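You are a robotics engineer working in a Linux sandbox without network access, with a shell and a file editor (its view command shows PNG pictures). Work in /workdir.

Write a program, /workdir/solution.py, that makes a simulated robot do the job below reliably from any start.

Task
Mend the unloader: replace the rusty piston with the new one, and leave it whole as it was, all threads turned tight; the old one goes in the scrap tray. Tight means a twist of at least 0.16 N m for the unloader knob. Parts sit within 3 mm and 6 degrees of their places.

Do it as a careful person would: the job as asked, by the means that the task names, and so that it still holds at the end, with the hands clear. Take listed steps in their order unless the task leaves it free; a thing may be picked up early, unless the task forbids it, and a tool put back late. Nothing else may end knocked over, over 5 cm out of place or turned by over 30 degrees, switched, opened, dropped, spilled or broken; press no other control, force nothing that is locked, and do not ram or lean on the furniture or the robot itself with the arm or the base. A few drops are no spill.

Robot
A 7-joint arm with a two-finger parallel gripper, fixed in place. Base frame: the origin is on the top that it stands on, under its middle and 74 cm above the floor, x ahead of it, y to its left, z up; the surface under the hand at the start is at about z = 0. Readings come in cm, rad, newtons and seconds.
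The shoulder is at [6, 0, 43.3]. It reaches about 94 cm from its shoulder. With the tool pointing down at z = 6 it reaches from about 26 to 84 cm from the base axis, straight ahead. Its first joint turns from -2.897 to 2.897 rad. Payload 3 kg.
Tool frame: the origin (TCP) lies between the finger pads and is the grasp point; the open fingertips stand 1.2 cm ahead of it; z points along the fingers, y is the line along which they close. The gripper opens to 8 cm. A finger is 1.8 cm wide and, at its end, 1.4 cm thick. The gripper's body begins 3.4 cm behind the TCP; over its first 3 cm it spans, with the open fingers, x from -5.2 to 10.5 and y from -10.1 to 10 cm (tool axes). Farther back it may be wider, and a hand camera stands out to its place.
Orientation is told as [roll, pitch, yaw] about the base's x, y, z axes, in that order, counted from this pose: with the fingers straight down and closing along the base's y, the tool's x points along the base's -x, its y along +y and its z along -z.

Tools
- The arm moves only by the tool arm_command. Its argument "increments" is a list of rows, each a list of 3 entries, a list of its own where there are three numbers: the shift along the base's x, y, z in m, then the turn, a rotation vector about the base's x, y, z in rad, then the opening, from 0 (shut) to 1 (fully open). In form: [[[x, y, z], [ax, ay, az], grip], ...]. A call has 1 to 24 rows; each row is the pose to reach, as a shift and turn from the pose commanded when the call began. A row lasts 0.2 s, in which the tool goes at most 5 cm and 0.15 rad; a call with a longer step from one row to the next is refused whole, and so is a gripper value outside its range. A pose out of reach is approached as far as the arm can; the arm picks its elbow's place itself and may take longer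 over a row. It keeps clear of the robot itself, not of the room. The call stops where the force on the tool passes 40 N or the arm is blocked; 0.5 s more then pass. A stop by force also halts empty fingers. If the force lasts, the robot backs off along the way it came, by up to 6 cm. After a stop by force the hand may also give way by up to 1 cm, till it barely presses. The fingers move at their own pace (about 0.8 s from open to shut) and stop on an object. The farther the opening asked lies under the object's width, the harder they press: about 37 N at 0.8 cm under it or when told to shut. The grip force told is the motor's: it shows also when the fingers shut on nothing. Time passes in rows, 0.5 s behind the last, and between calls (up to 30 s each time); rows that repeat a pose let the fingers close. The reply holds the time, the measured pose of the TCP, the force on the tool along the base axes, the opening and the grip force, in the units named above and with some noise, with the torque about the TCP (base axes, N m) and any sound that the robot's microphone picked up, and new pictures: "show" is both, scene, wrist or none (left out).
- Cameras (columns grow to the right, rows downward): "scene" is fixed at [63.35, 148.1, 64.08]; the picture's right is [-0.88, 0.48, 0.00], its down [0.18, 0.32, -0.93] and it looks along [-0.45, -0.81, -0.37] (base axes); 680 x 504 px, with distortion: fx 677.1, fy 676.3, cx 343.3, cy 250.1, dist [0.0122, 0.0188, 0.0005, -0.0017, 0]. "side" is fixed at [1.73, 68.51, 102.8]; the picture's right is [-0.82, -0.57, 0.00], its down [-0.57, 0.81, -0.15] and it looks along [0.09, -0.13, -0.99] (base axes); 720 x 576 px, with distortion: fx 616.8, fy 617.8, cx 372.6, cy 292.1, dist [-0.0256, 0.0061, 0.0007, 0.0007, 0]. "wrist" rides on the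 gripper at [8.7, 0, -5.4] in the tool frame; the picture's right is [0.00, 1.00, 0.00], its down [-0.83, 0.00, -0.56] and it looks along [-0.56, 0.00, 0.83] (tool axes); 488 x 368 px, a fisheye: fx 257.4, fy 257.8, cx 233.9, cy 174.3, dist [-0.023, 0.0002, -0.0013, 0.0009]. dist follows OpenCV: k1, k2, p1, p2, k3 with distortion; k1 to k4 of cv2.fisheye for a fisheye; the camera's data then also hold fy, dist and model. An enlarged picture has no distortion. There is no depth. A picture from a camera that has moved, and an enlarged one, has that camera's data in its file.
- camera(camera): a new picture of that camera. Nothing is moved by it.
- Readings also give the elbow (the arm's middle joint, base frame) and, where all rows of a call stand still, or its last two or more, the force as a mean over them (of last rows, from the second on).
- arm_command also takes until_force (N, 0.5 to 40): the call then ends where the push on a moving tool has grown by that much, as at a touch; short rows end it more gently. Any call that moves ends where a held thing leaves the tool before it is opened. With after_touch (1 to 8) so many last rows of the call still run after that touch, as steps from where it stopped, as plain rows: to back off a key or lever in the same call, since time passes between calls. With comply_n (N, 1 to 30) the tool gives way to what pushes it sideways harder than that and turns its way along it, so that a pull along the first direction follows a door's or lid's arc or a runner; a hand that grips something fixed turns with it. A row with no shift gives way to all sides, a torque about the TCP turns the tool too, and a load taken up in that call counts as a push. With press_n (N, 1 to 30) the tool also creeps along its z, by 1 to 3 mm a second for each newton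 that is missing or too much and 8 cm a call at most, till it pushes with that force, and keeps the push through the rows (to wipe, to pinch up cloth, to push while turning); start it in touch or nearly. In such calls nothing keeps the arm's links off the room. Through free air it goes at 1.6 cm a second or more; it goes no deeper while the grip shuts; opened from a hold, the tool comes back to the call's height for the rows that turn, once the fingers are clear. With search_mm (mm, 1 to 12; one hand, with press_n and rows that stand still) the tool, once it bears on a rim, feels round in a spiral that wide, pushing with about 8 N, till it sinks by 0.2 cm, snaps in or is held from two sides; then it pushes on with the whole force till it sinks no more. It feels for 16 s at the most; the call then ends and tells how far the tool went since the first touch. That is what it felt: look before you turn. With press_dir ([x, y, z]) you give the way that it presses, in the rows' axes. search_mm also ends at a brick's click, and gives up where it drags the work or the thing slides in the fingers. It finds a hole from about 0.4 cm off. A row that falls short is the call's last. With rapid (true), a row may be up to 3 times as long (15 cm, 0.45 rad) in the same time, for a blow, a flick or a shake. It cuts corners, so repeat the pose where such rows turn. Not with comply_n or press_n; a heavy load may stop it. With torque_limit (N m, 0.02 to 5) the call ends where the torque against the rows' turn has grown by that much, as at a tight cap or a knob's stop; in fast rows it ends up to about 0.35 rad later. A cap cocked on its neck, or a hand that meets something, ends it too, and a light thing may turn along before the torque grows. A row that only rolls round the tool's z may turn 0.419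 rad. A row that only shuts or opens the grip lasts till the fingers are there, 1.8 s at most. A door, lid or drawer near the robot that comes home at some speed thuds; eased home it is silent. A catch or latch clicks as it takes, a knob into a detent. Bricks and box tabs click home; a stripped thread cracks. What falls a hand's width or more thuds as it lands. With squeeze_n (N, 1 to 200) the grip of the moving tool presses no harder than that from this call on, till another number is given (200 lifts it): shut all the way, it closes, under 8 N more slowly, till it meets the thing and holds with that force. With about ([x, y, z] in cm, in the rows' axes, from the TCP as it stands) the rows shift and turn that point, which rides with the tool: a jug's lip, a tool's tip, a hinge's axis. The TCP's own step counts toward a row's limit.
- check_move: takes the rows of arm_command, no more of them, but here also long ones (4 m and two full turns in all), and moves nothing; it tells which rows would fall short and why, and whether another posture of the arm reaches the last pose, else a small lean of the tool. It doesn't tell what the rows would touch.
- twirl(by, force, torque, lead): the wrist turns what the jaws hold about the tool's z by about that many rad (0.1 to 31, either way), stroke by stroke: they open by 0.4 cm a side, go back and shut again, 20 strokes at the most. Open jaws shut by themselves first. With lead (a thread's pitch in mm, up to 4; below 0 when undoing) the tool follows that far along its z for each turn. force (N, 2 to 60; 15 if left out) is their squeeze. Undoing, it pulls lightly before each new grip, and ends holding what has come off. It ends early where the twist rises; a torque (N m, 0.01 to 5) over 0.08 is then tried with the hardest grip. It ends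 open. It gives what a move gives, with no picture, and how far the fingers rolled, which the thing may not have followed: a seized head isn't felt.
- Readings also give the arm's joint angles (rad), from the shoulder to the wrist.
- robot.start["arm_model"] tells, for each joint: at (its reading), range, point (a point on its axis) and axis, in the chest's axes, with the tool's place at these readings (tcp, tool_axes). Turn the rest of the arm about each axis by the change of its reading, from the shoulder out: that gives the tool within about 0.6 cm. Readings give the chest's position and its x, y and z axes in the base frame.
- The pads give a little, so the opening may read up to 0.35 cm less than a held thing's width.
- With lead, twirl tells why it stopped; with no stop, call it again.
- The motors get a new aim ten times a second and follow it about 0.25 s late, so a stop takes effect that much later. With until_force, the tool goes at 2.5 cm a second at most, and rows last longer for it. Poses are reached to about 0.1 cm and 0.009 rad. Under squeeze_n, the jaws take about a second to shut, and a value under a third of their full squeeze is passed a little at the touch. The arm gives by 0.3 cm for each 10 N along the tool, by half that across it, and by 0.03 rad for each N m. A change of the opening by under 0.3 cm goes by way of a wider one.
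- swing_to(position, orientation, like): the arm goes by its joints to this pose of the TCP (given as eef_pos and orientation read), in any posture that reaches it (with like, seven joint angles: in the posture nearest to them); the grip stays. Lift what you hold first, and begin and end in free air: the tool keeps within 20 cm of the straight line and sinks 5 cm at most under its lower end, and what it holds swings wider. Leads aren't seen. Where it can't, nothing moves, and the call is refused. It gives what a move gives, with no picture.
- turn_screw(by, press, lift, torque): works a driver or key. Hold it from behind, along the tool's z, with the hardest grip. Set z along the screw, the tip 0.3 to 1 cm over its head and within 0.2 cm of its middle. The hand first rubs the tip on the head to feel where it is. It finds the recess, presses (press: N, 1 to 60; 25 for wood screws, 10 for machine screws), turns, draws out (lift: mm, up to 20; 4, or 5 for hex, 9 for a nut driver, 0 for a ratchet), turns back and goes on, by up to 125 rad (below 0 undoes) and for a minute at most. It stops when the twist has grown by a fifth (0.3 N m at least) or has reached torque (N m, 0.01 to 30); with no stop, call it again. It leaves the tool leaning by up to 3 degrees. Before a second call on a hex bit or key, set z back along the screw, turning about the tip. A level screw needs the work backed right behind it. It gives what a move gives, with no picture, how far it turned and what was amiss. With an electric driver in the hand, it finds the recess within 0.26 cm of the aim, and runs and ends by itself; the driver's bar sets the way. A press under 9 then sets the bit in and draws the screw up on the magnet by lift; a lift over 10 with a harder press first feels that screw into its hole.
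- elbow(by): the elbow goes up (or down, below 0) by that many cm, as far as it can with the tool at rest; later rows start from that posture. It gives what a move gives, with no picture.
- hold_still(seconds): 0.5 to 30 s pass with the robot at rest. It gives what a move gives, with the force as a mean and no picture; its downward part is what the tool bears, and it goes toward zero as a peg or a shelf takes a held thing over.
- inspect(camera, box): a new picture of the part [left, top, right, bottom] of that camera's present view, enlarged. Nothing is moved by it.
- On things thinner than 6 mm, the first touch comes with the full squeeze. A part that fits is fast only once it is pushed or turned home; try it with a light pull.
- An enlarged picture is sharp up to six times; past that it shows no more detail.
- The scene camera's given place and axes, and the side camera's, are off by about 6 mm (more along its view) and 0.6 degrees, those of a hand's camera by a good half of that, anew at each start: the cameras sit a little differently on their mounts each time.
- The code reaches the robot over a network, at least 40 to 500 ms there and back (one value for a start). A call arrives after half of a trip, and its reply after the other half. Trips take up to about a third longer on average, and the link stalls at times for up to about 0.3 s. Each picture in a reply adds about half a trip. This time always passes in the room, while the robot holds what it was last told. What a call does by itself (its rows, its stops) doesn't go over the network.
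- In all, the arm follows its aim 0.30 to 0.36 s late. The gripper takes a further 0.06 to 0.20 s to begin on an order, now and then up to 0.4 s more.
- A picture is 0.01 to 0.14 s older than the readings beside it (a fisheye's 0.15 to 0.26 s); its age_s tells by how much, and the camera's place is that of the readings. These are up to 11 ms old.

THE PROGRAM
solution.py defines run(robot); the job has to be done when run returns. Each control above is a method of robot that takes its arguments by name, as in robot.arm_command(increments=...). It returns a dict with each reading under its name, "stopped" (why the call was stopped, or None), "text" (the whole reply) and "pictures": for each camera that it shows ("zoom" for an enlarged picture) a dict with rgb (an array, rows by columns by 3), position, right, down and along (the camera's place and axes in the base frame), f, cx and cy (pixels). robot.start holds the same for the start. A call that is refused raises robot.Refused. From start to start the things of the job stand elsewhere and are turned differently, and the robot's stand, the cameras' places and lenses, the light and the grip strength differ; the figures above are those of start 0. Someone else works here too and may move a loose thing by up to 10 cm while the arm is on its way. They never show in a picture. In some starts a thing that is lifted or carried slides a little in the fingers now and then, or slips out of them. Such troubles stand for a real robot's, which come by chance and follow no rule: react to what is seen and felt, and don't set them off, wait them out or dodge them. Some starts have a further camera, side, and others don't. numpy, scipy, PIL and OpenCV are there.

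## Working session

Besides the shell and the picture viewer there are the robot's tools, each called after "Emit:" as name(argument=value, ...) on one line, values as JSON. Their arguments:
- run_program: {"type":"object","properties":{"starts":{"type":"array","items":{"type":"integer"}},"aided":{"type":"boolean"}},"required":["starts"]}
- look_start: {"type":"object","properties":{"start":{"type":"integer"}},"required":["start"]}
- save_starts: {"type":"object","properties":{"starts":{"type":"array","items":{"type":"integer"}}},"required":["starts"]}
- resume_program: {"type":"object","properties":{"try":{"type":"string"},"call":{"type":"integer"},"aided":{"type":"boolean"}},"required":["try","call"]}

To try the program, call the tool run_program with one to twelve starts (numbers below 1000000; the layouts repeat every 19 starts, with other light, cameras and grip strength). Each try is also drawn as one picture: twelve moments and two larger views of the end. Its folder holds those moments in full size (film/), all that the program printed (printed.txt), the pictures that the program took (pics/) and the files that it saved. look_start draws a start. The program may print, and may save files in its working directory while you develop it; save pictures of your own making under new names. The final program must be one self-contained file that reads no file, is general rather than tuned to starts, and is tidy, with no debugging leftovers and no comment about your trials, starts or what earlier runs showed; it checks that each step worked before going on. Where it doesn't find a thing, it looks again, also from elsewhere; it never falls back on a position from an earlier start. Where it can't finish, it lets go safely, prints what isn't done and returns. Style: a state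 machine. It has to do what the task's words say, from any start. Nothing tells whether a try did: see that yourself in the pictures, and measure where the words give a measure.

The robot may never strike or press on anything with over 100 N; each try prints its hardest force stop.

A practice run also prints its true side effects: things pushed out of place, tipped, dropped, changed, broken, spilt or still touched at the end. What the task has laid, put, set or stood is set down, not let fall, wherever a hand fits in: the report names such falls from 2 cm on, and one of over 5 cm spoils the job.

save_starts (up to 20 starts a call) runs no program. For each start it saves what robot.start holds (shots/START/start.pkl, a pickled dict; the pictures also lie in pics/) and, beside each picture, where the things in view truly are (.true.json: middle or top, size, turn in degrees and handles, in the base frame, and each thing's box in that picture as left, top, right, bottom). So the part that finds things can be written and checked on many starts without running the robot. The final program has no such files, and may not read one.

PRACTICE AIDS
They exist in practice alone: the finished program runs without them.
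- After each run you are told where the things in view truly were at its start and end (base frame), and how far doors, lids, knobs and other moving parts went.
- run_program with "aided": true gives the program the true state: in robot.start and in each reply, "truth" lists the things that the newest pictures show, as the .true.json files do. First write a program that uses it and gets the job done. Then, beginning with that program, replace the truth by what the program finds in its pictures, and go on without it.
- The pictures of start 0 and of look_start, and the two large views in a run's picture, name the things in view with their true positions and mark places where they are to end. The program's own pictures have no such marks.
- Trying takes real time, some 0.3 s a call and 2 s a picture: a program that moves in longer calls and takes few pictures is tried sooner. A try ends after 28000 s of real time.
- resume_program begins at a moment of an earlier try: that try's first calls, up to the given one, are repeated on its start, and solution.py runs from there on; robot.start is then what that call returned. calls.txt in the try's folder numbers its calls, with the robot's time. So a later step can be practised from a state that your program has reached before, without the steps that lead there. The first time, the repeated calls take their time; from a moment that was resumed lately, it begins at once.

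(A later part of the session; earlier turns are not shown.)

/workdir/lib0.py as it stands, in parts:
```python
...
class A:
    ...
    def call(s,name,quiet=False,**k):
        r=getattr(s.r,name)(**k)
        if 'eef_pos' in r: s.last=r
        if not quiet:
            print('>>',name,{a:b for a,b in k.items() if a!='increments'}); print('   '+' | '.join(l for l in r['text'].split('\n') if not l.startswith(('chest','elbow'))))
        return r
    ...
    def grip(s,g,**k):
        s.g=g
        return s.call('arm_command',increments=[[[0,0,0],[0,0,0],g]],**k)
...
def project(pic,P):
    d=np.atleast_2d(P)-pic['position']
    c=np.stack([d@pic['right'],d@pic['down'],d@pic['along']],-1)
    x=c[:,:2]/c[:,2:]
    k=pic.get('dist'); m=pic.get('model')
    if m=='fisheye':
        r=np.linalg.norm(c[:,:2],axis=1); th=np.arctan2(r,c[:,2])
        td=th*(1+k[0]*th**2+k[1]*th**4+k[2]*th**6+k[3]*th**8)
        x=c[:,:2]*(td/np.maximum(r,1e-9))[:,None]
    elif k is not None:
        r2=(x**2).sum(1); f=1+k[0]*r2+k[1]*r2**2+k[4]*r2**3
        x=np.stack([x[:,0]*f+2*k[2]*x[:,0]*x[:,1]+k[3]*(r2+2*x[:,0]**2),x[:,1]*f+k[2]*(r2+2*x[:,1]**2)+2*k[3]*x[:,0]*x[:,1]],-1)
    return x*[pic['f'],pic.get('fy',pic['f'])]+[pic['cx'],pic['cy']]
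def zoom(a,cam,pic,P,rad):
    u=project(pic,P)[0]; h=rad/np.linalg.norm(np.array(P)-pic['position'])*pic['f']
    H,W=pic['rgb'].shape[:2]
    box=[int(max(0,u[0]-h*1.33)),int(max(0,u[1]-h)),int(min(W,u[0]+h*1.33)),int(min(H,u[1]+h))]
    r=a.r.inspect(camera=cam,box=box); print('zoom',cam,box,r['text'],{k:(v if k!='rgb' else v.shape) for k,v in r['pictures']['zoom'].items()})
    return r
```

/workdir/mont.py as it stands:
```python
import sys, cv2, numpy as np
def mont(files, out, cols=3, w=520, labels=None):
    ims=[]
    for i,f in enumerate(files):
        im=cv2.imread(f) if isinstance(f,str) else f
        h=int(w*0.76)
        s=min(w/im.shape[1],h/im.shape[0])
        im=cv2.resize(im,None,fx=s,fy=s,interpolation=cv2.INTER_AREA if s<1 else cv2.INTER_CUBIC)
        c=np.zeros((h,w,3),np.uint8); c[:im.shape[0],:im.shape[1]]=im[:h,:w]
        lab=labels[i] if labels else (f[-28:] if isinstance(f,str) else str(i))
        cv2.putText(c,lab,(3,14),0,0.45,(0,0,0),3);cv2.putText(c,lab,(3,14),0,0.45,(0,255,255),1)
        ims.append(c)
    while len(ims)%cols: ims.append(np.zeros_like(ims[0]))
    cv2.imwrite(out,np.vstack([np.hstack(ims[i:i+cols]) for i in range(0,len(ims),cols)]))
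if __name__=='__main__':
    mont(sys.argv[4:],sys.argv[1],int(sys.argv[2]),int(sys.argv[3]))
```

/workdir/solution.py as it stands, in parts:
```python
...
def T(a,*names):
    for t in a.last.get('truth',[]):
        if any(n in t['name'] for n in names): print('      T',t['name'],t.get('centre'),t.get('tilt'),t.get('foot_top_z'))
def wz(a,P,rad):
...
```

```bash
cd /workdir; d=runs/005_start3; grep -v '^zoom' $d/printed.txt | sed 's/| joint angles.*z of: [^]]*]//' | cut -c1-260 | paste - - | cut -c1-300 | tail -32;  python3 mont.py v/a.png 3 660 $(ls $d/pics/*zoom.png)
```

```text
>> arm_command {}	   t: 165.7 | eef_pos: [11.03, -44.97, 20.97] | orientation: [-0.002, 0.003, 1.508] | ft_force: [0.2, 0.4, 0.0] | torque: [0.0, 0.04, -0.02] | grip_width: 3.9 | grip_force: 17.6 
>> arm_command {}	   t: 168.3 | eef_pos: [10.92, -44.95, 20.94] | orientation: [0.002, 0.004, 0.298] | ft_force: [-0.7, -0.3, -0.7] | torque: [-0.04, 0.01, 0.04] | grip_width: 3.9 | grip_force: 17.4 
>> arm_command {}	   t: 170.9 | eef_pos: [11.04, -45.04, 21.06] | orientation: [-0.002, -0.002, -0.899] | ft_force: [0.0, 0.5, 0.4] | torque: [-0.05, 0.0, -0.02] | grip_width: 3.9 | grip_force: 18.0 
>> arm_command {}	   t: 172.4 | eef_pos: [10.96, -45.03, 20.99] | orientation: [-0.002, -0.004, -1.328] | ft_force: [0.8, 0.0, -0.1] | torque: [0.0, -0.02, 0.02] | grip_width: 3.9 | grip_force: 18.2 
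>> arm_command {}	   t: 174.0 | eef_pos: [25.03, -50.1, 20.98] | orientation: [0.005, -0.001, -1.34] | ft_force: [0.1, -0.3, 0.0] | torque: [0.0, 0.03, 0.0] | grip_width: 3.9 | grip_force: 17.8 
>> arm_command {}	   t: 175.5 | eef_pos: [24.93, -49.95, 5.95] | orientation: [-0.001, -0.002, -1.33] | ft_force: [-1.5, 0.0, -0.6] | torque: [0.0, 0.03, 0.0] | grip_width: 3.9 | grip_force: 18.4 
>> arm_command {'until_force': 4}	   t: 177.2 | eef_pos: [25.01, -49.9, 4.32] | orientation: [-0.001, -0.003, -1.332] | ft_force: [-1.2, -0.4, 1.2] | torque: [-0.06, -0.03, -0.01] | grip_width: 3.93 | grip_force: 18.2  | stopped in row 6: the force on the tool changed by as much as was asked; 
>> arm_command {}	   t: 178.5 | eef_pos: [25.02, -49.88, 4.32] | orientation: [-0.001, -0.002, -1.332] | ft_force: [0.3, 0.8, 0.1] | mean force: [-0.08, -0.12, 0.17] | torque: [-0.02, -0.01, 0.0] | grip_width: 6.44 | grip_force: 0.1 
>> arm_command {}	   t: 180.1 | eef_pos: [25.17, -49.97, 17.89] | orientation: [0.0, 0.003, -1.332] | ft_force: [-0.1, -0.3, 1.2] | torque: [-0.01, -0.02, 0.0] | grip_width: 6.44 | grip_force: 0.0 
>> arm_command {}	   t: 181.6 | eef_pos: [10.95, -44.88, 15.11] | orientation: [0.003, 0.0, -1.328] | ft_force: [-0.6, 0.0, 0.4] | torque: [-0.04, -0.01, -0.01] | grip_width: 4.04 | grip_force: 0.1 
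>> arm_command {}	   t: 183.4 | eef_pos: [10.99, -45.2, 10.93] | orientation: [0.002, 0.002, -1.328] | ft_force: [0.6, -0.5, 0.2] | mean force: [0.35, 0.01, 0.03] | torque: [0.01, -0.01, -0.03] | grip_width: 4.04 | grip_force: 0.1 
>> arm_command {'squeeze_n': 15}	   t: 185.6 | eef_pos: [10.99, -45.2, 10.93] | orientation: [0.002, 0.002, -1.328] | ft_force: [-0.3, -0.1, -0.4] | mean force: [0.21, 0.03, -0.2] | torque: [0.02, 0.04, -0.03] | grip_width: 1.97 | grip_force: 15.2 
>> arm_command {'until_force': 8}	   t: 188.3 | eef_pos: [10.84, -45.04, 16.03] | orientation: [-0.005, -0.004, -1.337] | ft_force: [-0.1, -0.3, -0.4] | torque: [0.02, -0.01, 0.0] | grip_width: 1.97 | grip_force: 15.5 
>> arm_command {}	   t: 190.3 | eef_pos: [24.05, -39.89, 16.14] | orientation: [0.0, 0.0, -1.332] | ft_force: [-0.7, 0.0, 0.0] | torque: [0.0, 0.01, 0.0] | grip_width: 1.97 | grip_force: 15.5 
>> arm_command {}	   t: 191.8 | eef_pos: [23.85, -40.23, 3.07] | orientation: [0.0, 0.0, -1.332] | ft_force: [0.3, -0.5, -1.2] | torque: [0.0, 0.0, 0.01] | grip_width: 1.97 | grip_force: 15.4 
>> arm_command {'until_force': 3}	   t: 193.6 | eef_pos: [24.06, -39.93, 1.69] | orientation: [0.0, 0.0, -1.332] | ft_force: [0.2, 0.0, 0.6] | torque: [-0.02, -0.01, 0.0] | grip_width: 1.96 | grip_force: 15.2  | stopped in row 6: the force on the tool changed by as much as was asked; the comma
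>> arm_command {}	   t: 194.7 | eef_pos: [24.13, -39.99, 1.67] | orientation: [0.0, 0.002, -1.332] | ft_force: [0.0, -0.1, 0.2] | mean force: [0.06, 0.08, 0.04] | torque: [-0.02, -0.01, -0.02] | grip_width: 3.98 | grip_force: 0.1 
>> arm_command {}	   t: 195.8 | eef_pos: [23.9, -39.88, 7.92] | orientation: [0.0, 0.0, -1.332] | ft_force: [0.4, 0.3, 0.2] | torque: [-0.02, 0.02, 0.0] | grip_width: 3.98 | grip_force: 0.2 
      T unloader spring [24.0, -39.7, 1.4] 0 [0.0, 2.8]	      T unloader knob [25.0, -49.9, 2.9] 0 [0.0, 5.8]
>> arm_command {}	   t: 197.4 | eef_pos: [23.95, -39.91, 15.98] | orientation: [0.0, 0.0, -1.325] | ft_force: [0.6, -0.6, -0.8] | torque: [0.0, -0.04, -0.02] | grip_width: 3.98 | grip_force: 0.0 
>> arm_command {}	   t: 198.9 | eef_pos: [11.23, -45.01, 14.98] | orientation: [0.002, 0.002, -1.332] | ft_force: [-0.1, 0.5, -0.1] | torque: [-0.01, 0.0, 0.0] | grip_width: 3.98 | grip_force: 0.1 
>> arm_command {}	   t: 200.7 | eef_pos: [10.92, -45.2, 9.48] | orientation: [0.0, 0.002, -1.332] | ft_force: [-0.2, 0.2, 0.2] | mean force: [-0.09, -0.24, -0.4] | torque: [0.0, 0.03, -0.05] | grip_width: 3.98 | grip_force: 0.1 
>> arm_command {'squeeze_n': 25}	   t: 202.3 | eef_pos: [10.99, -45.19, 9.5] | orientation: [0.002, 0.002, -1.332] | ft_force: [2.7, 0.0, 0.0] | mean force: [1.72, 0.6, 0.57] | torque: [0.01, -0.03, 0.02] | grip_width: 1.71 | grip_force: 26.4 
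>> arm_command {'until_force': 12}	   t: 205.6 | eef_pos: [11.0, -44.96, 15.98] | orientation: [0.0, 0.002, -1.332] | ft_force: [-0.3, -0.2, -0.6] | torque: [0.03, -0.01, -0.01] | grip_width: 1.71 | grip_force: 25.3 
>> arm_command {}	   t: 207.5 | eef_pos: [8.9, -30.15, 16.03] | orientation: [-0.007, -0.004, -1.332] | ft_force: [0.4, 0.5, -1.3] | torque: [-0.03, -0.01, -0.01] | grip_width: 1.71 | grip_force: 26.0 
>> arm_command {}	   t: 209.0 | eef_pos: [9.07, -29.96, 6.07] | orientation: [0.002, -0.005, -1.332] | ft_force: [-0.4, 0.5, -1.4] | torque: [-0.01, 0.01, -0.01] | grip_width: 1.71 | grip_force: 25.9 
>> arm_command {'until_force': 3}	   t: 210.8 | eef_pos: [9.04, -29.91, 4.48] | orientation: [0.002, -0.005, -1.332] | ft_force: [0.5, -1.7, 0.7] | torque: [-0.05, 0.0, 0.01] | grip_width: 1.71 | grip_force: 25.8  | stopped in row 6: the force on the tool changed by as much as was asked; the c
>> arm_command {}	   t: 212.2 | eef_pos: [9.05, -29.8, 4.47] | orientation: [-0.004, 0.001, -1.332] | ft_force: [-0.1, 0.9, 0.0] | mean force: [0.06, -0.15, 0.02] | torque: [0.0, -0.04, 0.04] | grip_width: 4.02 | grip_force: 0.1 
>> arm_command {'show': 'wrist'}	   t: 213.9 | eef_pos: [9.0, -30.25, 16.06] | orientation: [0.009, 0.0, -1.33] | ft_force: [0.1, -0.1, -0.3] | torque: [0.04, 0.0, 0.01] | grip_width: 4.02 | grip_force: 0.1 
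      T new piston [4.0, -61.3, 2.5] 0 [0.0, 5.0]	      T rusty piston [9.0, -29.7, 2.9] 0 [0.4, 5.4]
>> arm_command {}	   t: 215.9 | eef_pos: [10.98, -44.81, 12.92] | orientation: [0.0, 0.0, -1.33] | ft_force: [-0.6, 1.1, 0.0] | mean force: [0.1, -0.86, -0.4] | torque: [0.01, -0.02, 0.01] | grip_width: 4.02 | grip_force: 0.0 
```

View /workdir/v/a.png

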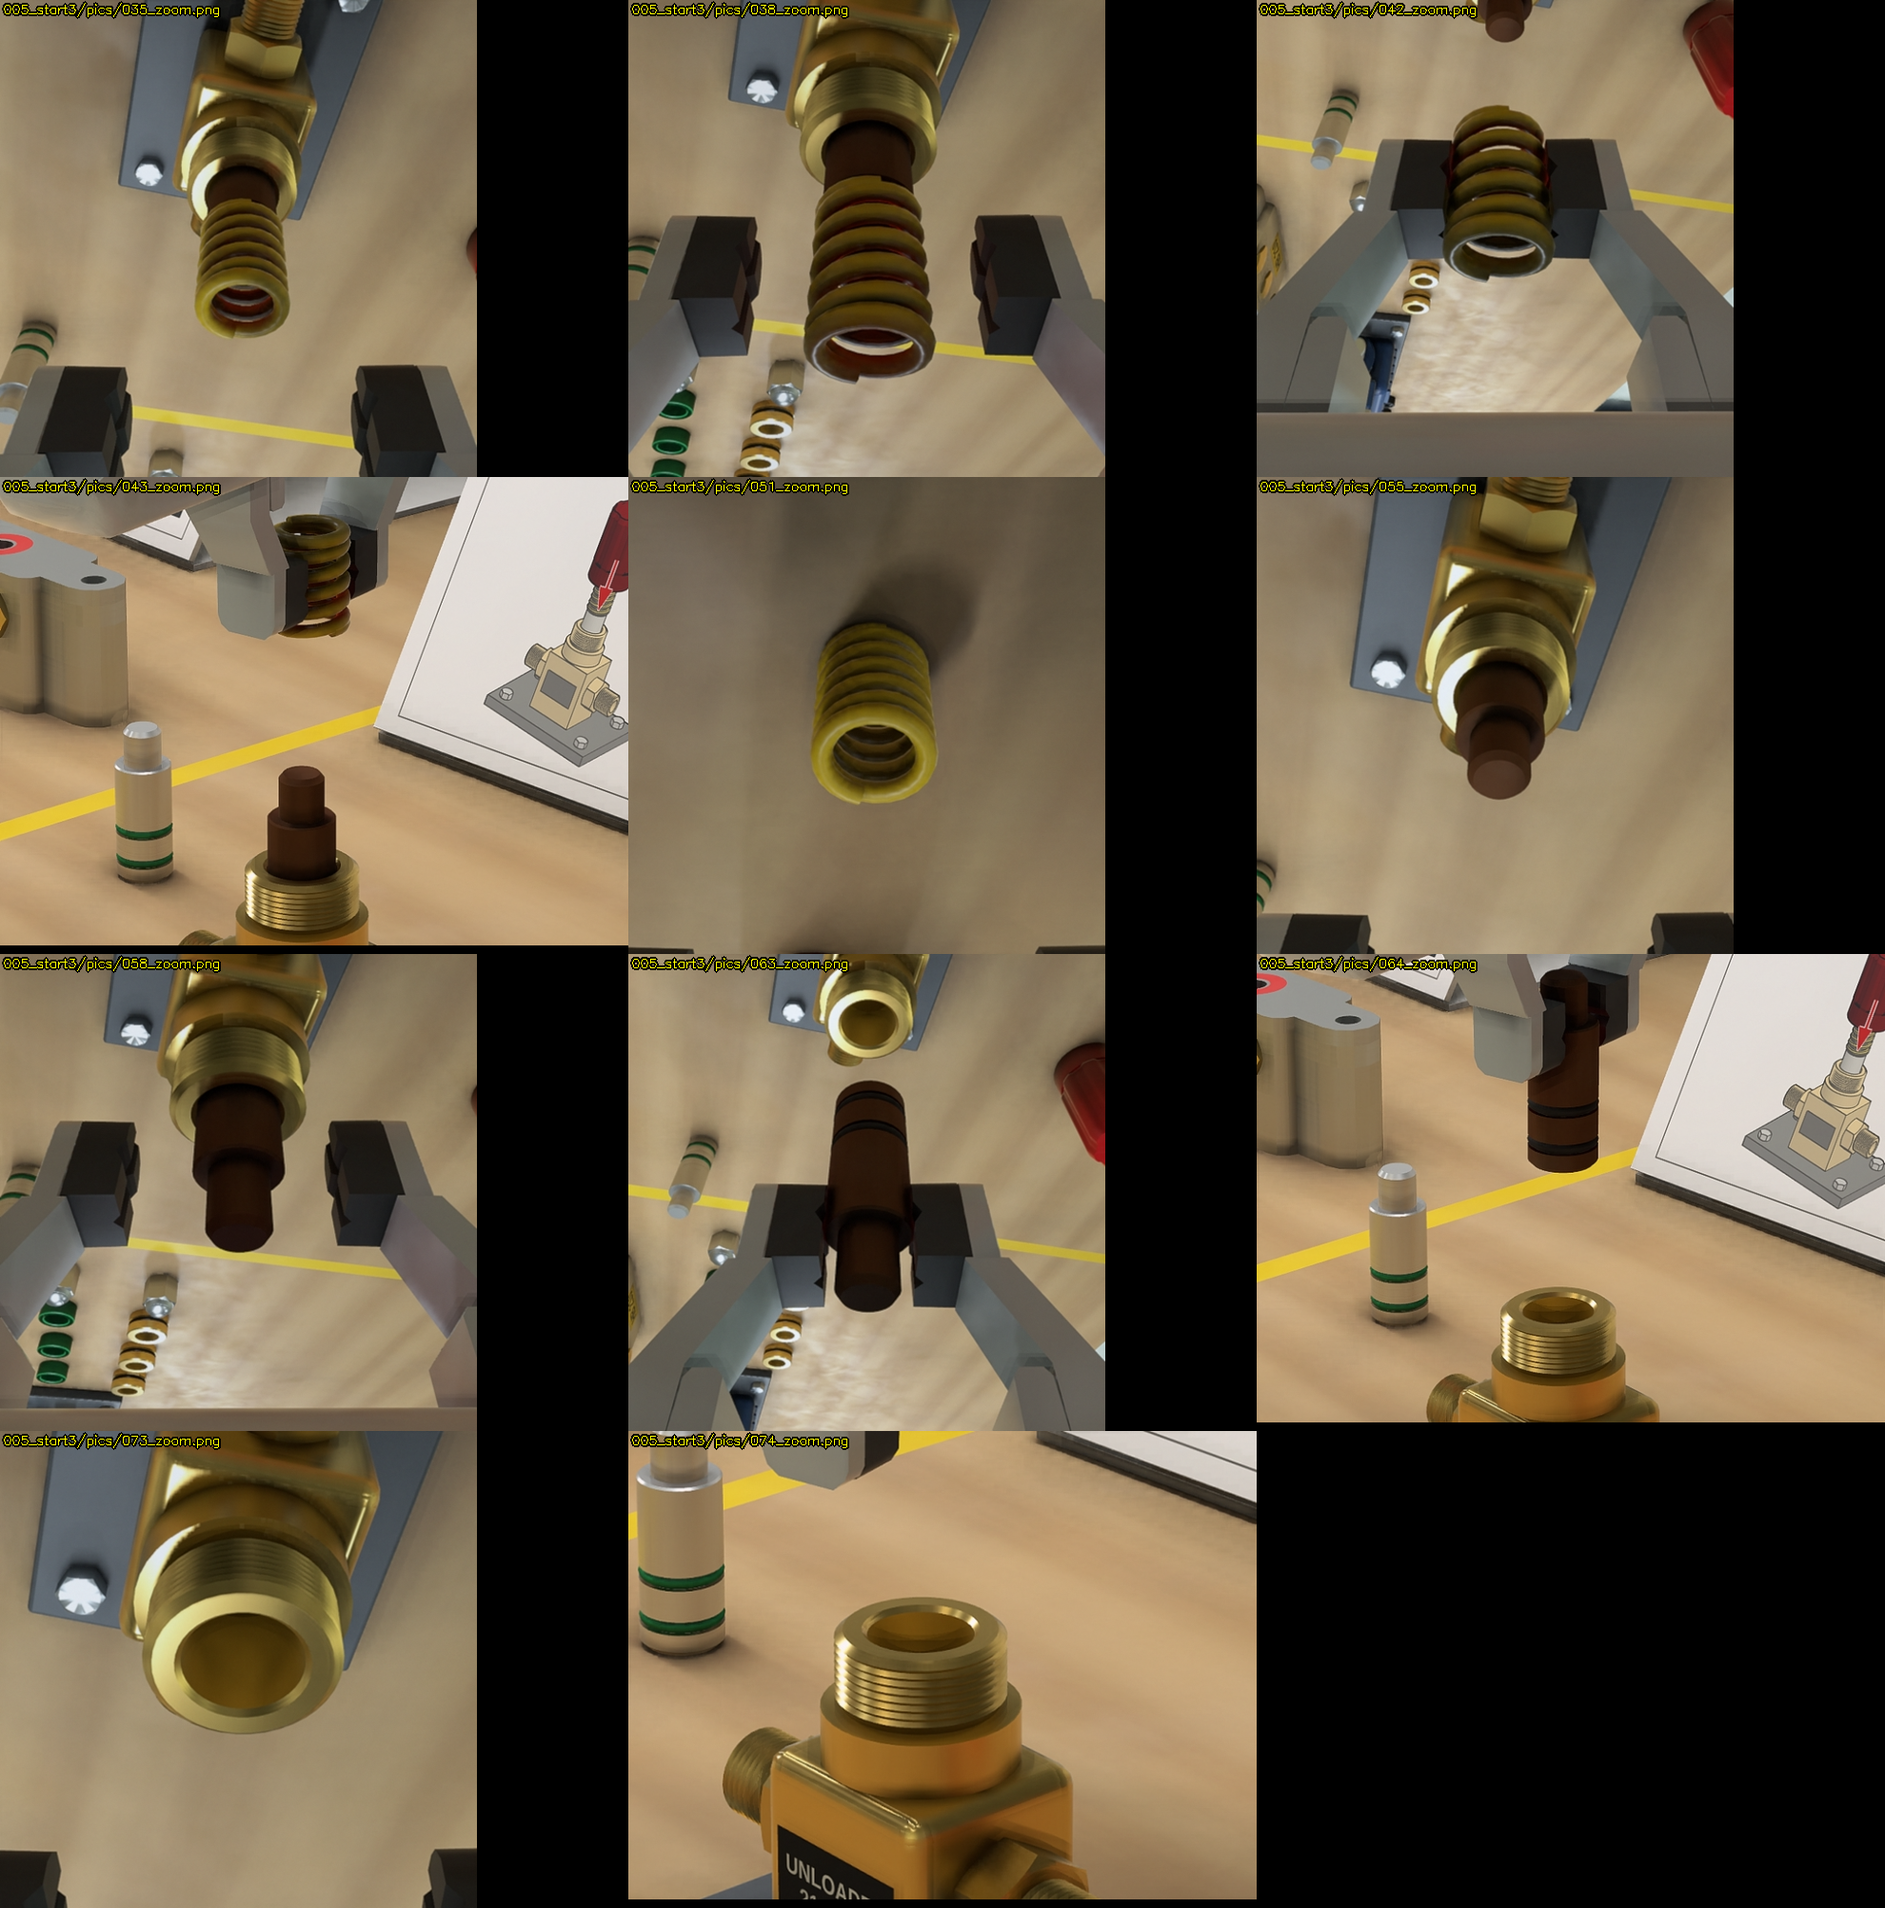

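```bash
cd /workdir; cat > lib1.py <<'E'
class B(A):
    def __init__(s,robot):
        A.__init__(s,robot); s.sync()
    def sync(s):
        s.c=s.p.copy(); s.cR=s.R
    def call(s,name,tag='',**k):
        r=getattr(s.r,name)(**k)
        if 'eef_pos' in r: s.last=r
        rest=[l for l in r['text'].split('\n') if not l.startswith(('chest','elbow','joint','ft_f' if 'mean force' in r else 'zzz'))]
        print('>>',name.replace('arm_command',''),tag,{a:b for a,b in k.items() if a!='increments'} or '',' | '.join(rest).replace('orientation','o').replace('eef_pos','p').replace('grip_','')[:330])
        return r
    def move(s,p,yaw=None,g=None,step=4.0,R=None,hold=0,**k):
        if g is not None: s.g=g
        p=np.array(p,float); d=p-s.c
        if R is None: R=s.cR if yaw is None else Rot.from_euler('z',yaw)
        rv=(R*s.cR.inv()).as_rotvec()
        n=int(max(1,np.ceil(np.linalg.norm(d)/step),np.ceil(np.linalg.norm(rv)/0.14)))
        if n+hold>24:
            f=20/n
            s.move(s.c+d*f*0.999,R=Rot.from_rotvec(rv*f*0.999)*s.cR,step=step,**k)
            if s.last['stopped']: return s.last
            return s.move(p,R=R,step=step,hold=hold,**k)
        rows=[[list(d/100*i/n),list(rv*i/n),s.g] for i in range(1,n+1)]
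        rows+= [rows[-1]]*hold
        r=s.call('arm_command',tag=str(np.round(p,2)),increments=rows,**k)
        if r['stopped'] and d.any():
            f=np.clip((s.p-s.c)@d/(d@d),0,1); s.c=s.c+f*d; s.cR=Rot.from_rotvec(rv*f)*s.cR
        else: s.c=p; s.cR=R
        return r
def T(a,*names):
    for t in a.last.get('truth',[]):
        if any(n in t['name'] for n in names): print('      T',t['name'],t.get('centre'),t.get('tilt'),t.get('foot_top_z'),t.get('yaw'))
def zoom(a,cam,pic,P,rad):
    u=project(pic,P)[0]; h=rad/np.linalg.norm(np.array(P)-pic['position'])*pic['f']
    H,W=pic['rgb'].shape[:2]; q=1 if cam=='wrist' else 1.33
    box=[int(max(0,u[0]-h*q)),int(max(0,u[1]-h)),int(min(W,u[0]+h*q)),int(min(H,u[1]+h))]
    return a.r.inspect(camera=cam,box=box)
def wz(a,P,rad):
    r=a.r.camera(camera='wrist'); return zoom(a,'wrist',r['pictures']['wrist'],P,rad)
E
cat > mk.sh <<'E'
#!/bin/bash
cat lib0.py lib1.py $1 > solution.py
E
cat > e4.py <<'E'
def run(robot):
    a=B(robot); a.g=0.5
    k=np.array([11,-45,9.7]); az=np.arctan2(k[1],k[0])
    a.call('hold_still',seconds=1); a.sync()
    a.move([11,-45,16],az); a.call('hold_still',seconds=0.5);a.call('hold_still',seconds=2)
    for d in ([.05,0,0],[.1,0,0],[.15,0,0],[.2,0,0],[.3,0,0],[.2,0,0],[.1,0,0],[0,0,0],[0,.1,0],[0,.2,0],[0,0,0]):
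        a.move(np.array([11,-45,16])+d,hold=2)
    a.move([4,-61.3,16],az); a.move([4,-61.3,9],az,hold=2); wz(a,[4,-61.3,2.5],3.5)
    a.move([4,-61.3,4.0],az,hold=2,step=2); wz(a,[4,-61.3,2.5],3.5)
    a.grip(0,squeeze_n=25)
    a.move([4,-61.3,15],az); a.move([11,-45,15],az,hold=2); T(a,'new')
    a.call('hold_still',seconds=1)
    a.move([11,-45,13],az,hold=2); wz(a,[11,-45,9.5],3)
    a.move([11,-45,9],az,step=0.4,until_force=4);T(a,'new')
    a.grip(0.5); a.move([11,-45,15],az);T(a,'new'); wz(a,[11,-45,9],3)
    a.move([24,-39.7,15],az); a.move([24,-39.7,5],az); a.move([24,-39.7,1.9],az,step=1,hold=2)
    a.grip(0,squeeze_n=15)
    a.move([24,-39.7,15],az); a.move([11,-45,15],az,hold=2); T(a,'spring')
    a.call('hold_still',seconds=1)
    a.move([11,-45,13],az,hold=2); wz(a,[11,-45,11],3)
    a.move([11,-45,10.5],az,step=0.4,until_force=3);T(a,'spring')
    a.grip(0.5); a.move([11,-45,18],az);T(a,'spring')
    a.move([25,-49.9,18],az,g=0.8); a.move([25,-49.9,8],az); a.move([25,-49.9,4.3],az,step=1,hold=2)
    a.grip(0,squeeze_n=25)
    a.move([25,-49.9,18],az); a.move([11,-45,18],az,hold=2); T(a,'knob')
    a.call('hold_still',seconds=1); wz(a,[11,-45,13],4)
    a.move([11,-45,11.5],az,step=0.5,until_force=4);T(a,'knob')
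    a.call('hold_still',seconds=1)
E
./mk.sh e4.py; tail -1 runs/005_start3/calls.txt
```

```text
62 216.2 s inspect
```

Emit:
resume_program(try="005_start3", call=59, aided=true)

```text
start 3: the program ran to its end; ended at 290 s after 58 calls; force stops 0; side effects: ul knob is still touched; picture: runs/006_start3/film.png
truly, at the start (base frame, cm): new piston middle [4.0, -61.3, 2.5], turned 158.0 degrees; unloader knob middle [11.0, -45.0, 9.7], turned 90.0 degrees; scrap top [9.0, -28.5, 0.4], turned 87.0 degrees; scrap tray middle [9.0, -28.5, 1.6], turned 87.0 degrees
truly, at the end (base frame, cm): new piston middle [11.0, -45.0, 7.9], turned 158.0 degrees; unloader spring middle [10.9, -45.1, 10.6], turned 89.0 degrees; unloader knob middle [11.0, -45.0, 10.3], turned 89.0 degrees; rusty piston middle [9.0, -29.7, 2.9], turned 90.0 degrees; scrap top [9.0, -28.5, 0.4], turned 87.0 degrees; scrap tray middle [9.0, -28.5, 1.6], turned 87.0 degrees; manifold nut middle [12.5, -71.4, 1.0], turned -70.0 degrees; manifold nut middle [6.2, -71.2, 1.0], turned -45.0 degrees; unloader leaflet middle [-20.1, -44.9, 13.3], turned 94.0 degrees; water seal middle [6.2, -76.7, 0.5], turned -85.0 degrees; seal housing middle [12.5, -77.1, 0.6], turned -85.0 degrees; water seal middle [6.2, -82.5, 0.5], turned -42.0 degrees; pump manifold middle [-2.5, -81.0, 2.6], turned 93.0 degrees; seal housing middle [12.5, -82.9, 0.6], turned -42.0 degrees; water seal middle [6.2, -88.3, 0.5], turned -73.0 degrees
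he force on the tool changed by as much as was asked; the commanded pose now lies on the row's line, as far along as the tool got
      T unloader spring [10.9, -45.1, 10.6] 1 [9.2, 12.0] 89.0
>>    t: 272.1 | p: [10.95, -45.09, 11.08] | o: [-0.002, 0.005, -1.33] | mean force: [0.14, -0.19, 0.23] | torque: [0.01, -0.01, 0.0] | width: 4.01 | force: 0.0
>>  [ 11. -45.  18.]  t: 273.3 | p: [10.91, -45.03, 17.88] | o: [-0.002, 0.004, -1.328] | ft_force: [0.0, -0.1, 0.0] | torque: [0.01, 0.03, 0.0] | width: 4.01 | force: 0.0
      T unloader spring [10.9, -45.1, 10.6] 0 [9.2, 12.0] 89.0
>>  [ 25.  -49.9  18. ]  t: 274.8 | p: [24.86, -49.96, 17.85] | o: [-0.003, 0.005, -1.33] | ft_force: [0.8, -1.0, -1.2] | torque: [-0.01, 0.01, 0.01] | width: 6.43 | force: 0.1
>>  [ 25.  -49.9   8. ]  t: 276.1 | p: [24.88, -50.0, 8.07] | o: [-0.002, 0.006, -1.328] | ft_force: [1.0, -0.5, 0.0] | torque: [0.02, 0.0, 0.0] | width: 6.43 | force: 0.0
>>  [ 25.  -49.9   4.3]  t: 278.0 | p: [24.97, -49.92, 4.3] | o: [-0.002, 0.004, -1.328] | mean force: [-0.14, -0.51, -0.58] | torque: [-0.01, 0.01, 0.02] | width: 6.43 | force: 0.0
>>   {'squeeze_n': 25} t: 280.0 | p: [24.96, -49.93, 4.32] | o: [-0.002, 0.004, -1.328] | mean force: [-0.13, 0.15, 0.22] | torque: [-0.02, 0.02, -0.02] | width: 3.95 | force: 25.7
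>>  [ 25.  -49.9  18. ]  t: 281.5 | p: [25.23, -50.06, 18.02] | o: [-0.002, 0.004, -1.328] | ft_force: [0.6, 0.8, 0.8] | torque: [-0.04, 0.01, -0.02] | width: 3.95 | force: 25.9
>>  [ 11. -45.  18.]  t: 283.4 | p: [11.09, -45.05, 18.04] | o: [-0.002, 0.004, -1.328] | mean force: [-0.69, 0.31, -0.07] | torque: [0.0, -0.02, 0.0] | width: 3.95 | force: 25.7
      T unloader knob [11.1, -45.0, 16.6] 0 [13.7, 19.5] 89.0
>> hold_still  {'seconds': 1} t: 285.0 | p: [11.08, -45.05, 18.03] | o: [-0.002, 0.004, -1.328] | mean force: [-0.09, 0.21, -0.57] | torque: [-0.01, 0.02, -0.02] | width: 3.95 | force: 26.2
>>  [ 11.  -45.   11.5] {'until_force': 4} t: 288.9 | p: [10.98, -45.02, 11.71] | o: [0.0, 0.004, -1.328] | ft_force: [-0.6, 0.8, 0.8] | torque: [0.0, -0.03, 0.03] | width: 3.95 | force: 26.1 | stopped in row 13: the force on the tool changed by as much as was asked; the commanded pose now lies on the row's line, as far along as the tool got
      T unloader knob [11.0, -45.0, 10.3] 0 [7.4, 13.2] 89.0
>> hold_still  {'seconds': 1} t: 290.5 | p: [10.98, -45.02, 11.71] | o: [0.0, 0.004, -1.328] | mean force: [-0.09, 0.07, 0.07] | torque: [0.01, -0.03, 0.03] | width: 3.95 | force: 26.0
```

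```bash
cd /workdir; d=runs/006_start3; cut -c1-200 $d/printed.txt | head -42; tail -3 $d/calls.txt; python3 mont.py v/a.png 3 560 $(ls $d/pics/*zoom.png)
```

```text
>> hold_still  {'seconds': 1} t: 217.5 | p: [10.98, -44.78, 12.91] | o: [0.0, 0.0, -1.33] | mean force: [0.09, -0.02, -0.06] | torque: [0.01, -0.03, 0.01] | width: 4.03 | force: 0.0
>>  [ 11. -45.  16.]  t: 218.4 | p: [10.99, -44.95, 15.98] | o: [0.0, 0.0, -1.328] | ft_force: [-0.2, 0.2, 0.5] | torque: [-0.02, 0.02, 0.01] | width: 4.03 | force: 0.0
>> hold_still  {'seconds': 0.5} t: 219.5 | p: [10.99, -44.95, 16.03] | o: [0.0, 0.0, -1.33] | mean force: [-0.4, -0.08, 0.17] | torque: [0.03, 0.01, 0.02] | width: 4.03 | force: 0.0
>> hold_still  {'seconds': 2} t: 222.1 | p: [10.99, -44.95, 16.03] | o: [0.0, 0.0, -1.33] | mean force: [0.01, -0.1, 0.01] | torque: [0.01, -0.03, 0.01] | width: 4.03 | force: 0.0
>>  [ 11.05 -45.    16.  ]  t: 223.4 | p: [11.06, -45.03, 16.02] | o: [0.0, 0.0, -1.33] | mean force: [0.02, 0.11, -0.03] | torque: [-0.02, 0.02, 0.01] | width: 4.03 | force: 0.0
>>  [ 11.1 -45.   16. ]  t: 224.7 | p: [11.06, -45.03, 16.02] | o: [0.0, 0.0, -1.33] | mean force: [0.32, 0.16, -0.01] | torque: [-0.01, 0.02, -0.01] | width: 4.03 | force: 0.1
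>>  [ 11.15 -45.    16.  ]  t: 226.0 | p: [11.06, -45.03, 16.02] | o: [0.0, 0.0, -1.33] | mean force: [-0.1, 0.02, -0.29] | torque: [-0.02, -0.02, 0.03] | width: 4.03 | force: 0.0
>>  [ 11.2 -45.   16. ]  t: 227.3 | p: [11.18, -45.05, 16.11] | o: [0.0, 0.0, -1.328] | mean force: [0.26, 0.14, -0.23] | torque: [0.02, 0.0, -0.05] | width: 4.03 | force: 0.0
>>  [ 11.3 -45.   16. ]  t: 228.7 | p: [11.18, -45.06, 16.09] | o: [0.0, 0.0, -1.33] | mean force: [0.09, 0.28, 0.05] | torque: [-0.01, 0.0, 0.0] | width: 4.03 | force: 0.1
>>  [ 11.2 -45.   16. ]  t: 230.0 | p: [11.18, -45.06, 16.1] | o: [0.0, 0.0, -1.33] | mean force: [-0.28, 0.02, 0.04] | torque: [0.0, 0.01, -0.02] | width: 4.03 | force: 0.0
>>  [ 11.1 -45.   16. ]  t: 231.3 | p: [11.05, -45.06, 16.03] | o: [0.0, 0.0, -1.33] | mean force: [-0.04, -0.04, 0.24] | torque: [-0.01, 0.02, 0.06] | width: 4.03 | force: 0.1
>>  [ 11. -45.  16.]  t: 232.6 | p: [10.96, -44.98, 16.02] | o: [0.0, 0.0, -1.33] | mean force: [0.0, 0.19, 0.01] | torque: [0.02, 0.04, 0.01] | width: 4.03 | force: 0.1
>>  [ 11.  -44.9  16. ]  t: 233.9 | p: [10.97, -44.98, 16.02] | o: [0.0, 0.0, -1.33] | mean force: [0.32, 0.21, -0.18] | torque: [0.01, 0.04, 0.04] | width: 4.03 | force: 0.1
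>>  [ 11.  -44.8  16. ]  t: 235.2 | p: [10.91, -44.79, 15.99] | o: [0.0, 0.0, -1.33] | mean force: [-0.06, -0.07, -0.07] | torque: [-0.02, 0.01, -0.01] | width: 4.03 | force: 0.0
>>  [ 11. -45.  16.]  t: 236.6 | p: [10.94, -45.06, 15.97] | o: [0.0, 0.0, -1.33] | mean force: [-0.39, -0.15, -0.03] | torque: [-0.02, -0.01, 0.0] | width: 4.03 | force: 0.1
>>  [  4.  -61.3  16. ]  t: 238.3 | p: [3.96, -61.32, 16.01] | o: [0.002, 0.004, -1.328] | ft_force: [0.3, 0.8, -0.1] | torque: [-0.02, -0.01, -0.04] | width: 4.03 | force: 0.1
>>  [  4.  -61.3   9. ]  t: 239.8 | p: [3.9, -61.33, 9.08] | o: [0.0, 0.0, -1.328] | mean force: [-0.08, -0.4, -0.88] | torque: [-0.01, -0.01, -0.01] | width: 4.03 | force: 0.1
>>  [  4.  -61.3   4. ]  t: 241.8 | p: [3.96, -61.38, 4.1] | o: [0.0, 0.0, -1.33] | mean force: [-0.05, -0.25, -0.54] | torque: [-0.02, -0.01, -0.01] | width: 4.03 | force: 0.0
>>   {'squeeze_n': 25} t: 243.4 | p: [3.97, -61.37, 4.11] | o: [0.0, 0.0, -1.33] | mean force: [0.09, -0.03, 0.22] | torque: [-0.02, 0.02, 0.02] | width: 1.73 | force: 26.1
>>  [  4.  -61.3  15. ]  t: 244.7 | p: [4.18, -61.45, 14.89] | o: [0.0, 0.0, -1.328] | ft_force: [0.7, -0.2, -1.2] | torque: [-0.04, -0.02, -0.01] | width: 1.73 | force: 26.5
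>>  [ 11. -45.  15.]  t: 246.8 | p: [11.03, -45.08, 14.92] | o: [0.0, 0.0, -1.33] | mean force: [0.47, 0.98, -0.71] | torque: [-0.03, -0.02, 0.01] | width: 1.73 | force: 26.2
      T new piston [11.0, -45.0, 13.3] 1 [10.8, 15.9] 158.0
>> hold_still  {'seconds': 1} t: 248.4 | p: [11.03, -45.08, 14.92] | o: [0.0, 0.0, -1.33] | mean force: [-0.22, -0.03, -0.89] | torque: [-0.03, -0.01, 0.02] | width: 1.73 | force: 25.8
>>  [ 11. -45.  13.]  t: 249.7 | p: [11.1, -45.01, 12.97] | o: [0.0, 0.0, -1.33] | mean force: [-0.04, -0.17, -0.97] | torque: [-0.02, 0.01, 0.0] | width: 1.73 | force: 26.0
>>  [ 11. -45.   9.] {'until_force': 4} t: 252.8 | p: [11.01, -45.07, 9.5] | o: [-0.003, -0.004, -1.328] | ft_force: [0.0, -1.3, -0.1] | torque: [-0.02, 0.02, 0.02] | width: 1.73 | force: 26.0 | stopp
      T new piston [11.0, -45.0, 7.9] 0 [5.4, 10.4] 158.0
>>    t: 254.2 | p: [11.1, -44.99, 9.5] | o: [-0.003, -0.004, -1.328] | mean force: [-0.11, -0.27, 0.02] | torque: [0.01, 0.03, -0.01] | width: 4.01 | force: 0.2
>>  [ 11. -45.  15.]  t: 255.3 | p: [11.18, -44.99, 15.01] | o: [-0.002, 0.004, -1.33] | ft_force: [-0.5, 1.3, 0.0] | torque: [0.01, -0.04, -0.04] | width: 4.01 | force: 0.1
      T new piston [11.0, -45.0, 7.9] 0 [5.4, 10.4] 158.0
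>>  [ 24.  -39.7  15. ]  t: 257.0 | p: [23.98, -39.84, 14.92] | o: [-0.003, 0.005, -1.33] | ft_force: [0.2, 0.4, 0.4] | torque: [-0.02, 0.03, -0.03] | width: 4.01 | force: 0.1
>>  [ 24.  -39.7   5. ]  t: 258.4 | p: [23.89, -39.65, 4.98] | o: [-0.002, 0.005, -1.33] | ft_force: [0.7, -0.3, -0.2] | torque: [0.02, -0.06, 0.0] | width: 4.01 | force: 0.1
>>  [ 24.  -39.7   1.9]  t: 260.3 | p: [23.95, -39.76, 1.88] | o: [-0.002, 0.005, -1.33] | mean force: [-0.29, -0.47, -0.1] | torque: [0.0, 0.03, 0.0] | width: 4.01 | force: 0.0
>>   {'squeeze_n': 15} t: 262.2 | p: [23.95, -39.76, 1.88] | o: [-0.002, 0.005, -1.33] | mean force: [-0.12, -0.08, -0.2] | torque: [-0.01, 0.01, 0.02] | width: 2.02 | force: 13.3
>>  [ 24.  -39.7  15. ]  t: 263.9 | p: [23.92, -39.71, 14.93] | o: [-0.002, 0.005, -1.33] | ft_force: [-0.1, -0.5, 0.7] | torque: [0.01, 0.01, 0.03] | width: 2.02 | force: 13.2
>>  [ 11. -45.  15.]  t: 265.8 | p: [10.89, -45.07, 15.21] | o: [-0.002, 0.004, -1.33] | mean force: [-0.99, 0.0, -0.32] | torque: [-0.01, 0.0, -0.02] | width: 2.02 | force: 13.7
      T unloader spring [10.9, -45.1, 14.7] 0 [13.3, 16.1] 89.0
>> hold_still  {'seconds': 1} t: 267.4 | p: [10.89, -45.07, 15.21] | o: [-0.002, 0.005, -1.33] | mean force: [0.04, -0.02, -0.42] | torque: [0.01, -0.01, 0.01] | width: 2.02 | force: 12.8
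>>  [ 11. -45.  13.]  t: 268.7 | p: [10.84, -45.1, 13.06] | o: [-0.002, 0.005, -1.33] | mean force: [0.31, -0.36, -0.45] | torque: [-0.03, 0.01, 0.03] | width: 2.02 | force: 13.3
>>  [ 11.  -45.   10.5] {'until_force': 3} t: 271.0 | p: [10.95, -45.09, 11.09] | o: [-0.002, 0.005, -1.33] | ft_force: [-0.8, -0.4, 0.6] | torque: [-0.02, 0.03, 0.01] | width: 2.02 | force: 12.5 | st
      T unloader spring [10.9, -45.1, 10.6] 1 [9.2, 12.0] 89.0
>>    t: 272.1 | p: [10.95, -45.09, 11.08] | o: [-0.002, 0.005, -1.33] | mean force: [0.14, -0.19, 0.23] | torque: [0.01, -0.01, 0.0] | width: 4.01 | force: 0.0
>>  [ 11. -45.  18.]  t: 273.3 | p: [10.91, -45.03, 17.88] | o: [-0.002, 0.004, -1.328] | ft_force: [0.0, -0.1, 0.0] | torque: [0.01, 0.03, 0.0] | width: 4.01 | force: 0.0
115 285.2 s inspect
116 288.9 s arm_command
117 290.5 s hold_still
```

View /workdir/v/a.png

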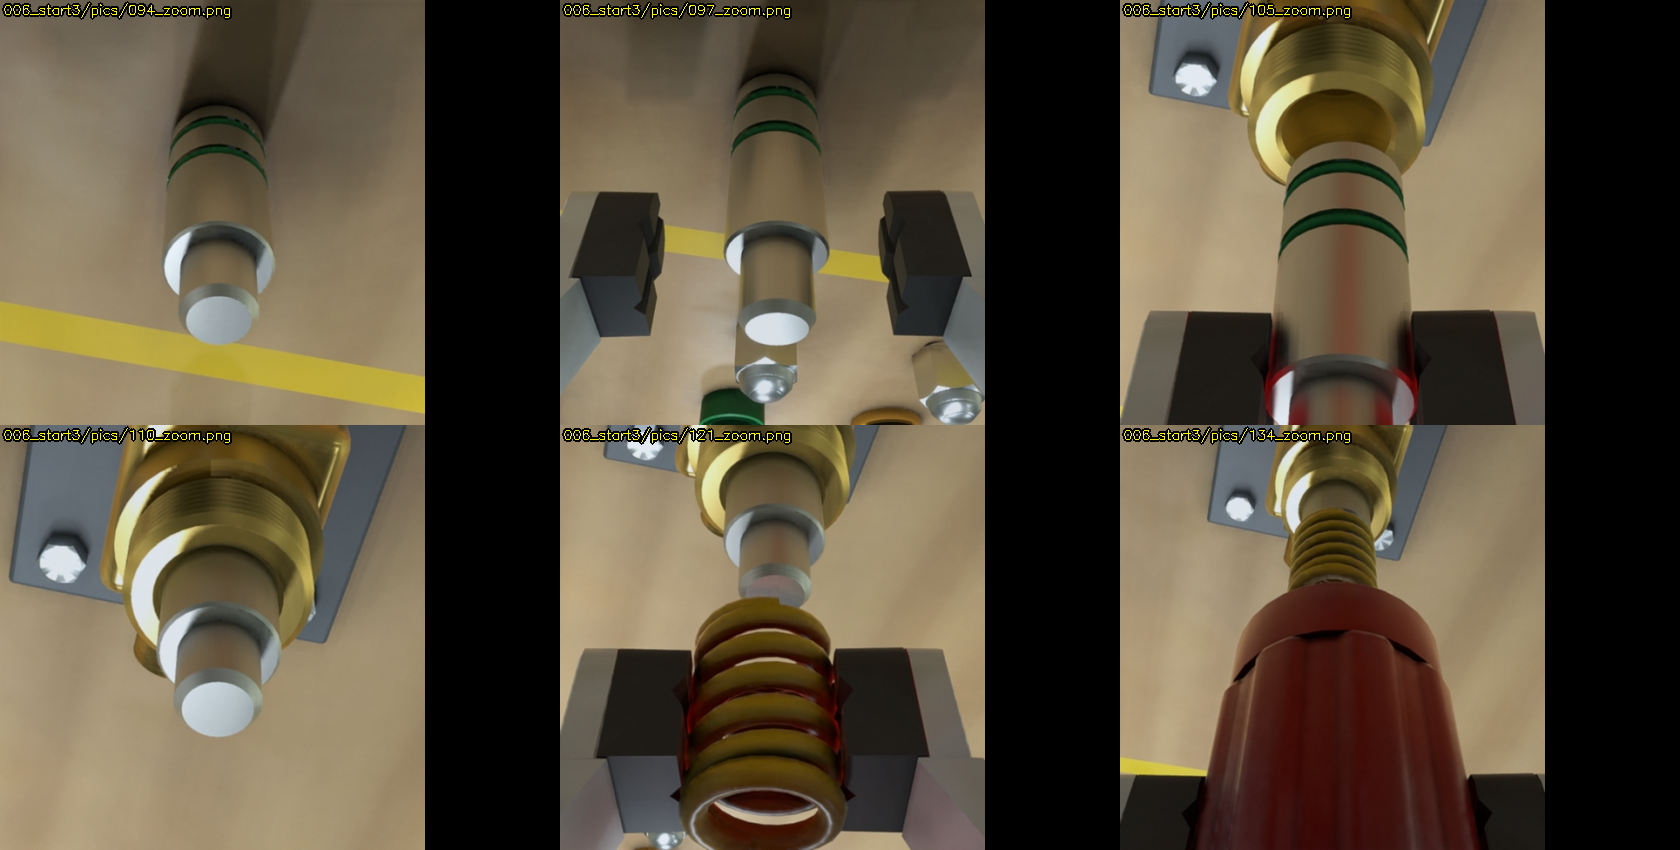

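```bash
cd /workdir; cat > e5.py <<'E'
def run(robot):
    a=B(robot); a.g=0
    for i in range(5):
        r=a.call('twirl',by=31,force=20,lead=1.5,torque=0.25); T(a,'knob')
        if r['stopped']: break
    print(r['text'])
    a.sync()
    a.grip(0,squeeze_n=40)
    a.call('hold_still',seconds=1)
    y=a.cR.as_euler('xyz')[2]
    for i in range(8):
        a.move(a.c,y-0.006*(i+1),hold=2); T(a,'knob')
E
./mk.sh e5.py
```

```text
(no output)
```

Emit:
resume_program(try="006_start3", call=117, aided=true)

```text
start 3: the program ran to its end; ended at 421 s after 12 calls; force stops 0; side effects: ul knob is still touched; picture: runs/007_start3/film.png
truly, at the start (base frame, cm): new piston middle [4.0, -61.3, 2.5], turned 158.0 degrees; unloader knob middle [11.0, -45.0, 9.7], turned 90.0 degrees; scrap top [9.0, -28.5, 0.4], turned 87.0 degrees; scrap tray middle [9.0, -28.5, 1.6], turned 87.0 degrees
truly, at the end (base frame, cm): new piston middle [11.0, -45.0, 7.9], turned 158.0 degrees; unloader spring middle [10.9, -45.1, 10.6], turned 89.0 degrees; unloader knob middle [11.0, -45.0, 9.7], turned 94.0 degrees; rusty piston middle [9.0, -29.7, 2.9], turned 90.0 degrees; scrap top [9.0, -28.5, 0.4], turned 87.0 degrees; scrap tray middle [9.0, -28.5, 1.6], turned 87.0 degrees; manifold nut middle [12.5, -71.4, 1.0], turned -70.0 degrees; manifold nut middle [6.2, -71.2, 1.0], turned -45.0 degrees; unloader leaflet middle [-20.1, -44.9, 13.3], turned 94.0 degrees; water seal middle [6.2, -76.7, 0.5], turned -85.0 degrees; seal housing middle [12.5, -77.1, 0.6], turned -85.0 degrees; water seal middle [6.2, -82.5, 0.5], turned -42.0 degrees; pump manifold middle [-2.5, -81.0, 2.6], turned 93.0 degrees; seal housing middle [12.5, -82.9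, 0.6], turned -42.0 degrees; water seal middle [6.2, -88.3, 0.5], turned -73.0 degrees
ion: [0.0, -0.01, 43.3]
chest axes: [[1.0, 0.0, 0.0], [0.0, 1.0, 0.0], [0.0, 0.0, 1.0]]
fingers rolled: 6.667
strokes: 5
stopped: the twist at the wrist rose to the torque asked for
>>   {'squeeze_n': 40} t: 408.9 | p: [11.0, -44.98, 11.21] | o: [0.016, 0.005, -1.442] | mean force: [0.24, -0.2, 0.05] | torque: [-0.02, 0.01, 0.02] | width: 4.05 | force: 26.2
>> hold_still  {'seconds': 1} t: 410.6 | p: [11.0, -44.99, 11.2] | o: [0.016, 0.005, -1.442] | mean force: [0.14, 0.01, 0.01] | torque: [0.03, 0.01, 0.01] | width: 4.05 | force: 25.9
>>  [ 11.   -44.99  11.21]  t: 411.9 | p: [11.0, -44.98, 11.21] | o: [0.009, 0.002, -1.443] | mean force: [-0.62, -0.04, 0.12] | torque: [0.1, -0.35, -0.03] | width: 4.05 | force: 25.9
      T unloader knob [11.0, -45.0, 9.7] 0 [6.8, 12.6] 96.0
>>  [ 11.   -44.99  11.21]  t: 413.2 | p: [11.0, -44.99, 11.21] | o: [0.007, 0.002, -1.445] | mean force: [-1.79, 0.09, 0.02] | torque: [0.0, -0.39, 0.18] | width: 4.05 | force: 26.4
      T unloader knob [11.0, -45.0, 9.7] 0 [6.8, 12.6] 96.0
>>  [ 11.   -44.99  11.21]  t: 414.5 | p: [11.0, -44.99, 11.21] | o: [0.005, 0.002, -1.445] | mean force: [-1.99, 0.64, 0.12] | torque: [-0.01, -0.33, 0.15] | width: 4.05 | force: 25.2
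      T unloader knob [11.0, -45.0, 9.7] 0 [6.8, 12.6] 96.0
>>  [ 11.   -44.99  11.21]  t: 415.8 | p: [11.0, -44.98, 11.21] | o: [0.005, -0.002, -1.455] | mean force: [-1.28, -0.01, -0.23] | torque: [0.13, -0.17, 0.28] | width: 4.05 | force: 26.0
      T unloader knob [11.0, -45.0, 9.7] 0 [6.8, 12.6] 95.0
>>  [ 11.   -44.99  11.21]  t: 417.1 | p: [11.0, -44.99, 11.21] | o: [0.003, 0.0, -1.466] | mean force: [-1.23, -0.04, 0.02] | torque: [-0.11, -0.21, 0.27] | width: 4.05 | force: 25.6
      T unloader knob [11.0, -45.0, 9.7] 0 [6.8, 12.6] 95.0
>>  [ 11.   -44.99  11.21]  t: 418.5 | p: [11.0, -44.99, 11.21] | o: [0.003, 0.002, -1.466] | mean force: [-1.43, 0.72, -0.04] | torque: [-0.07, -0.22, 0.3] | width: 4.05 | force: 26.8
      T unloader knob [11.0, -45.0, 9.7] 0 [6.8, 12.6] 95.0
>>  [ 11.   -44.99  11.21]  t: 419.8 | p: [11.0, -44.99, 11.21] | o: [0.003, 0.002, -1.475] | mean force: [-0.81, 0.07, 0.14] | torque: [-0.02, -0.03, 0.3] | width: 4.05 | force: 25.9
      T unloader knob [11.0, -45.0, 9.7] 0 [6.8, 12.6] 94.0
>>  [ 11.   -44.99  11.21]  t: 421.1 | p: [11.0, -44.99, 11.21] | o: [0.005, 0.002, -1.475] | mean force: [-0.41, -0.14, 0.25] | torque: [0.0, -0.04, 0.29] | width: 4.05 | force: 25.9
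      T unloader knob [11.0, -45.0, 9.7] 0 [6.8, 12.6] 94.0
```

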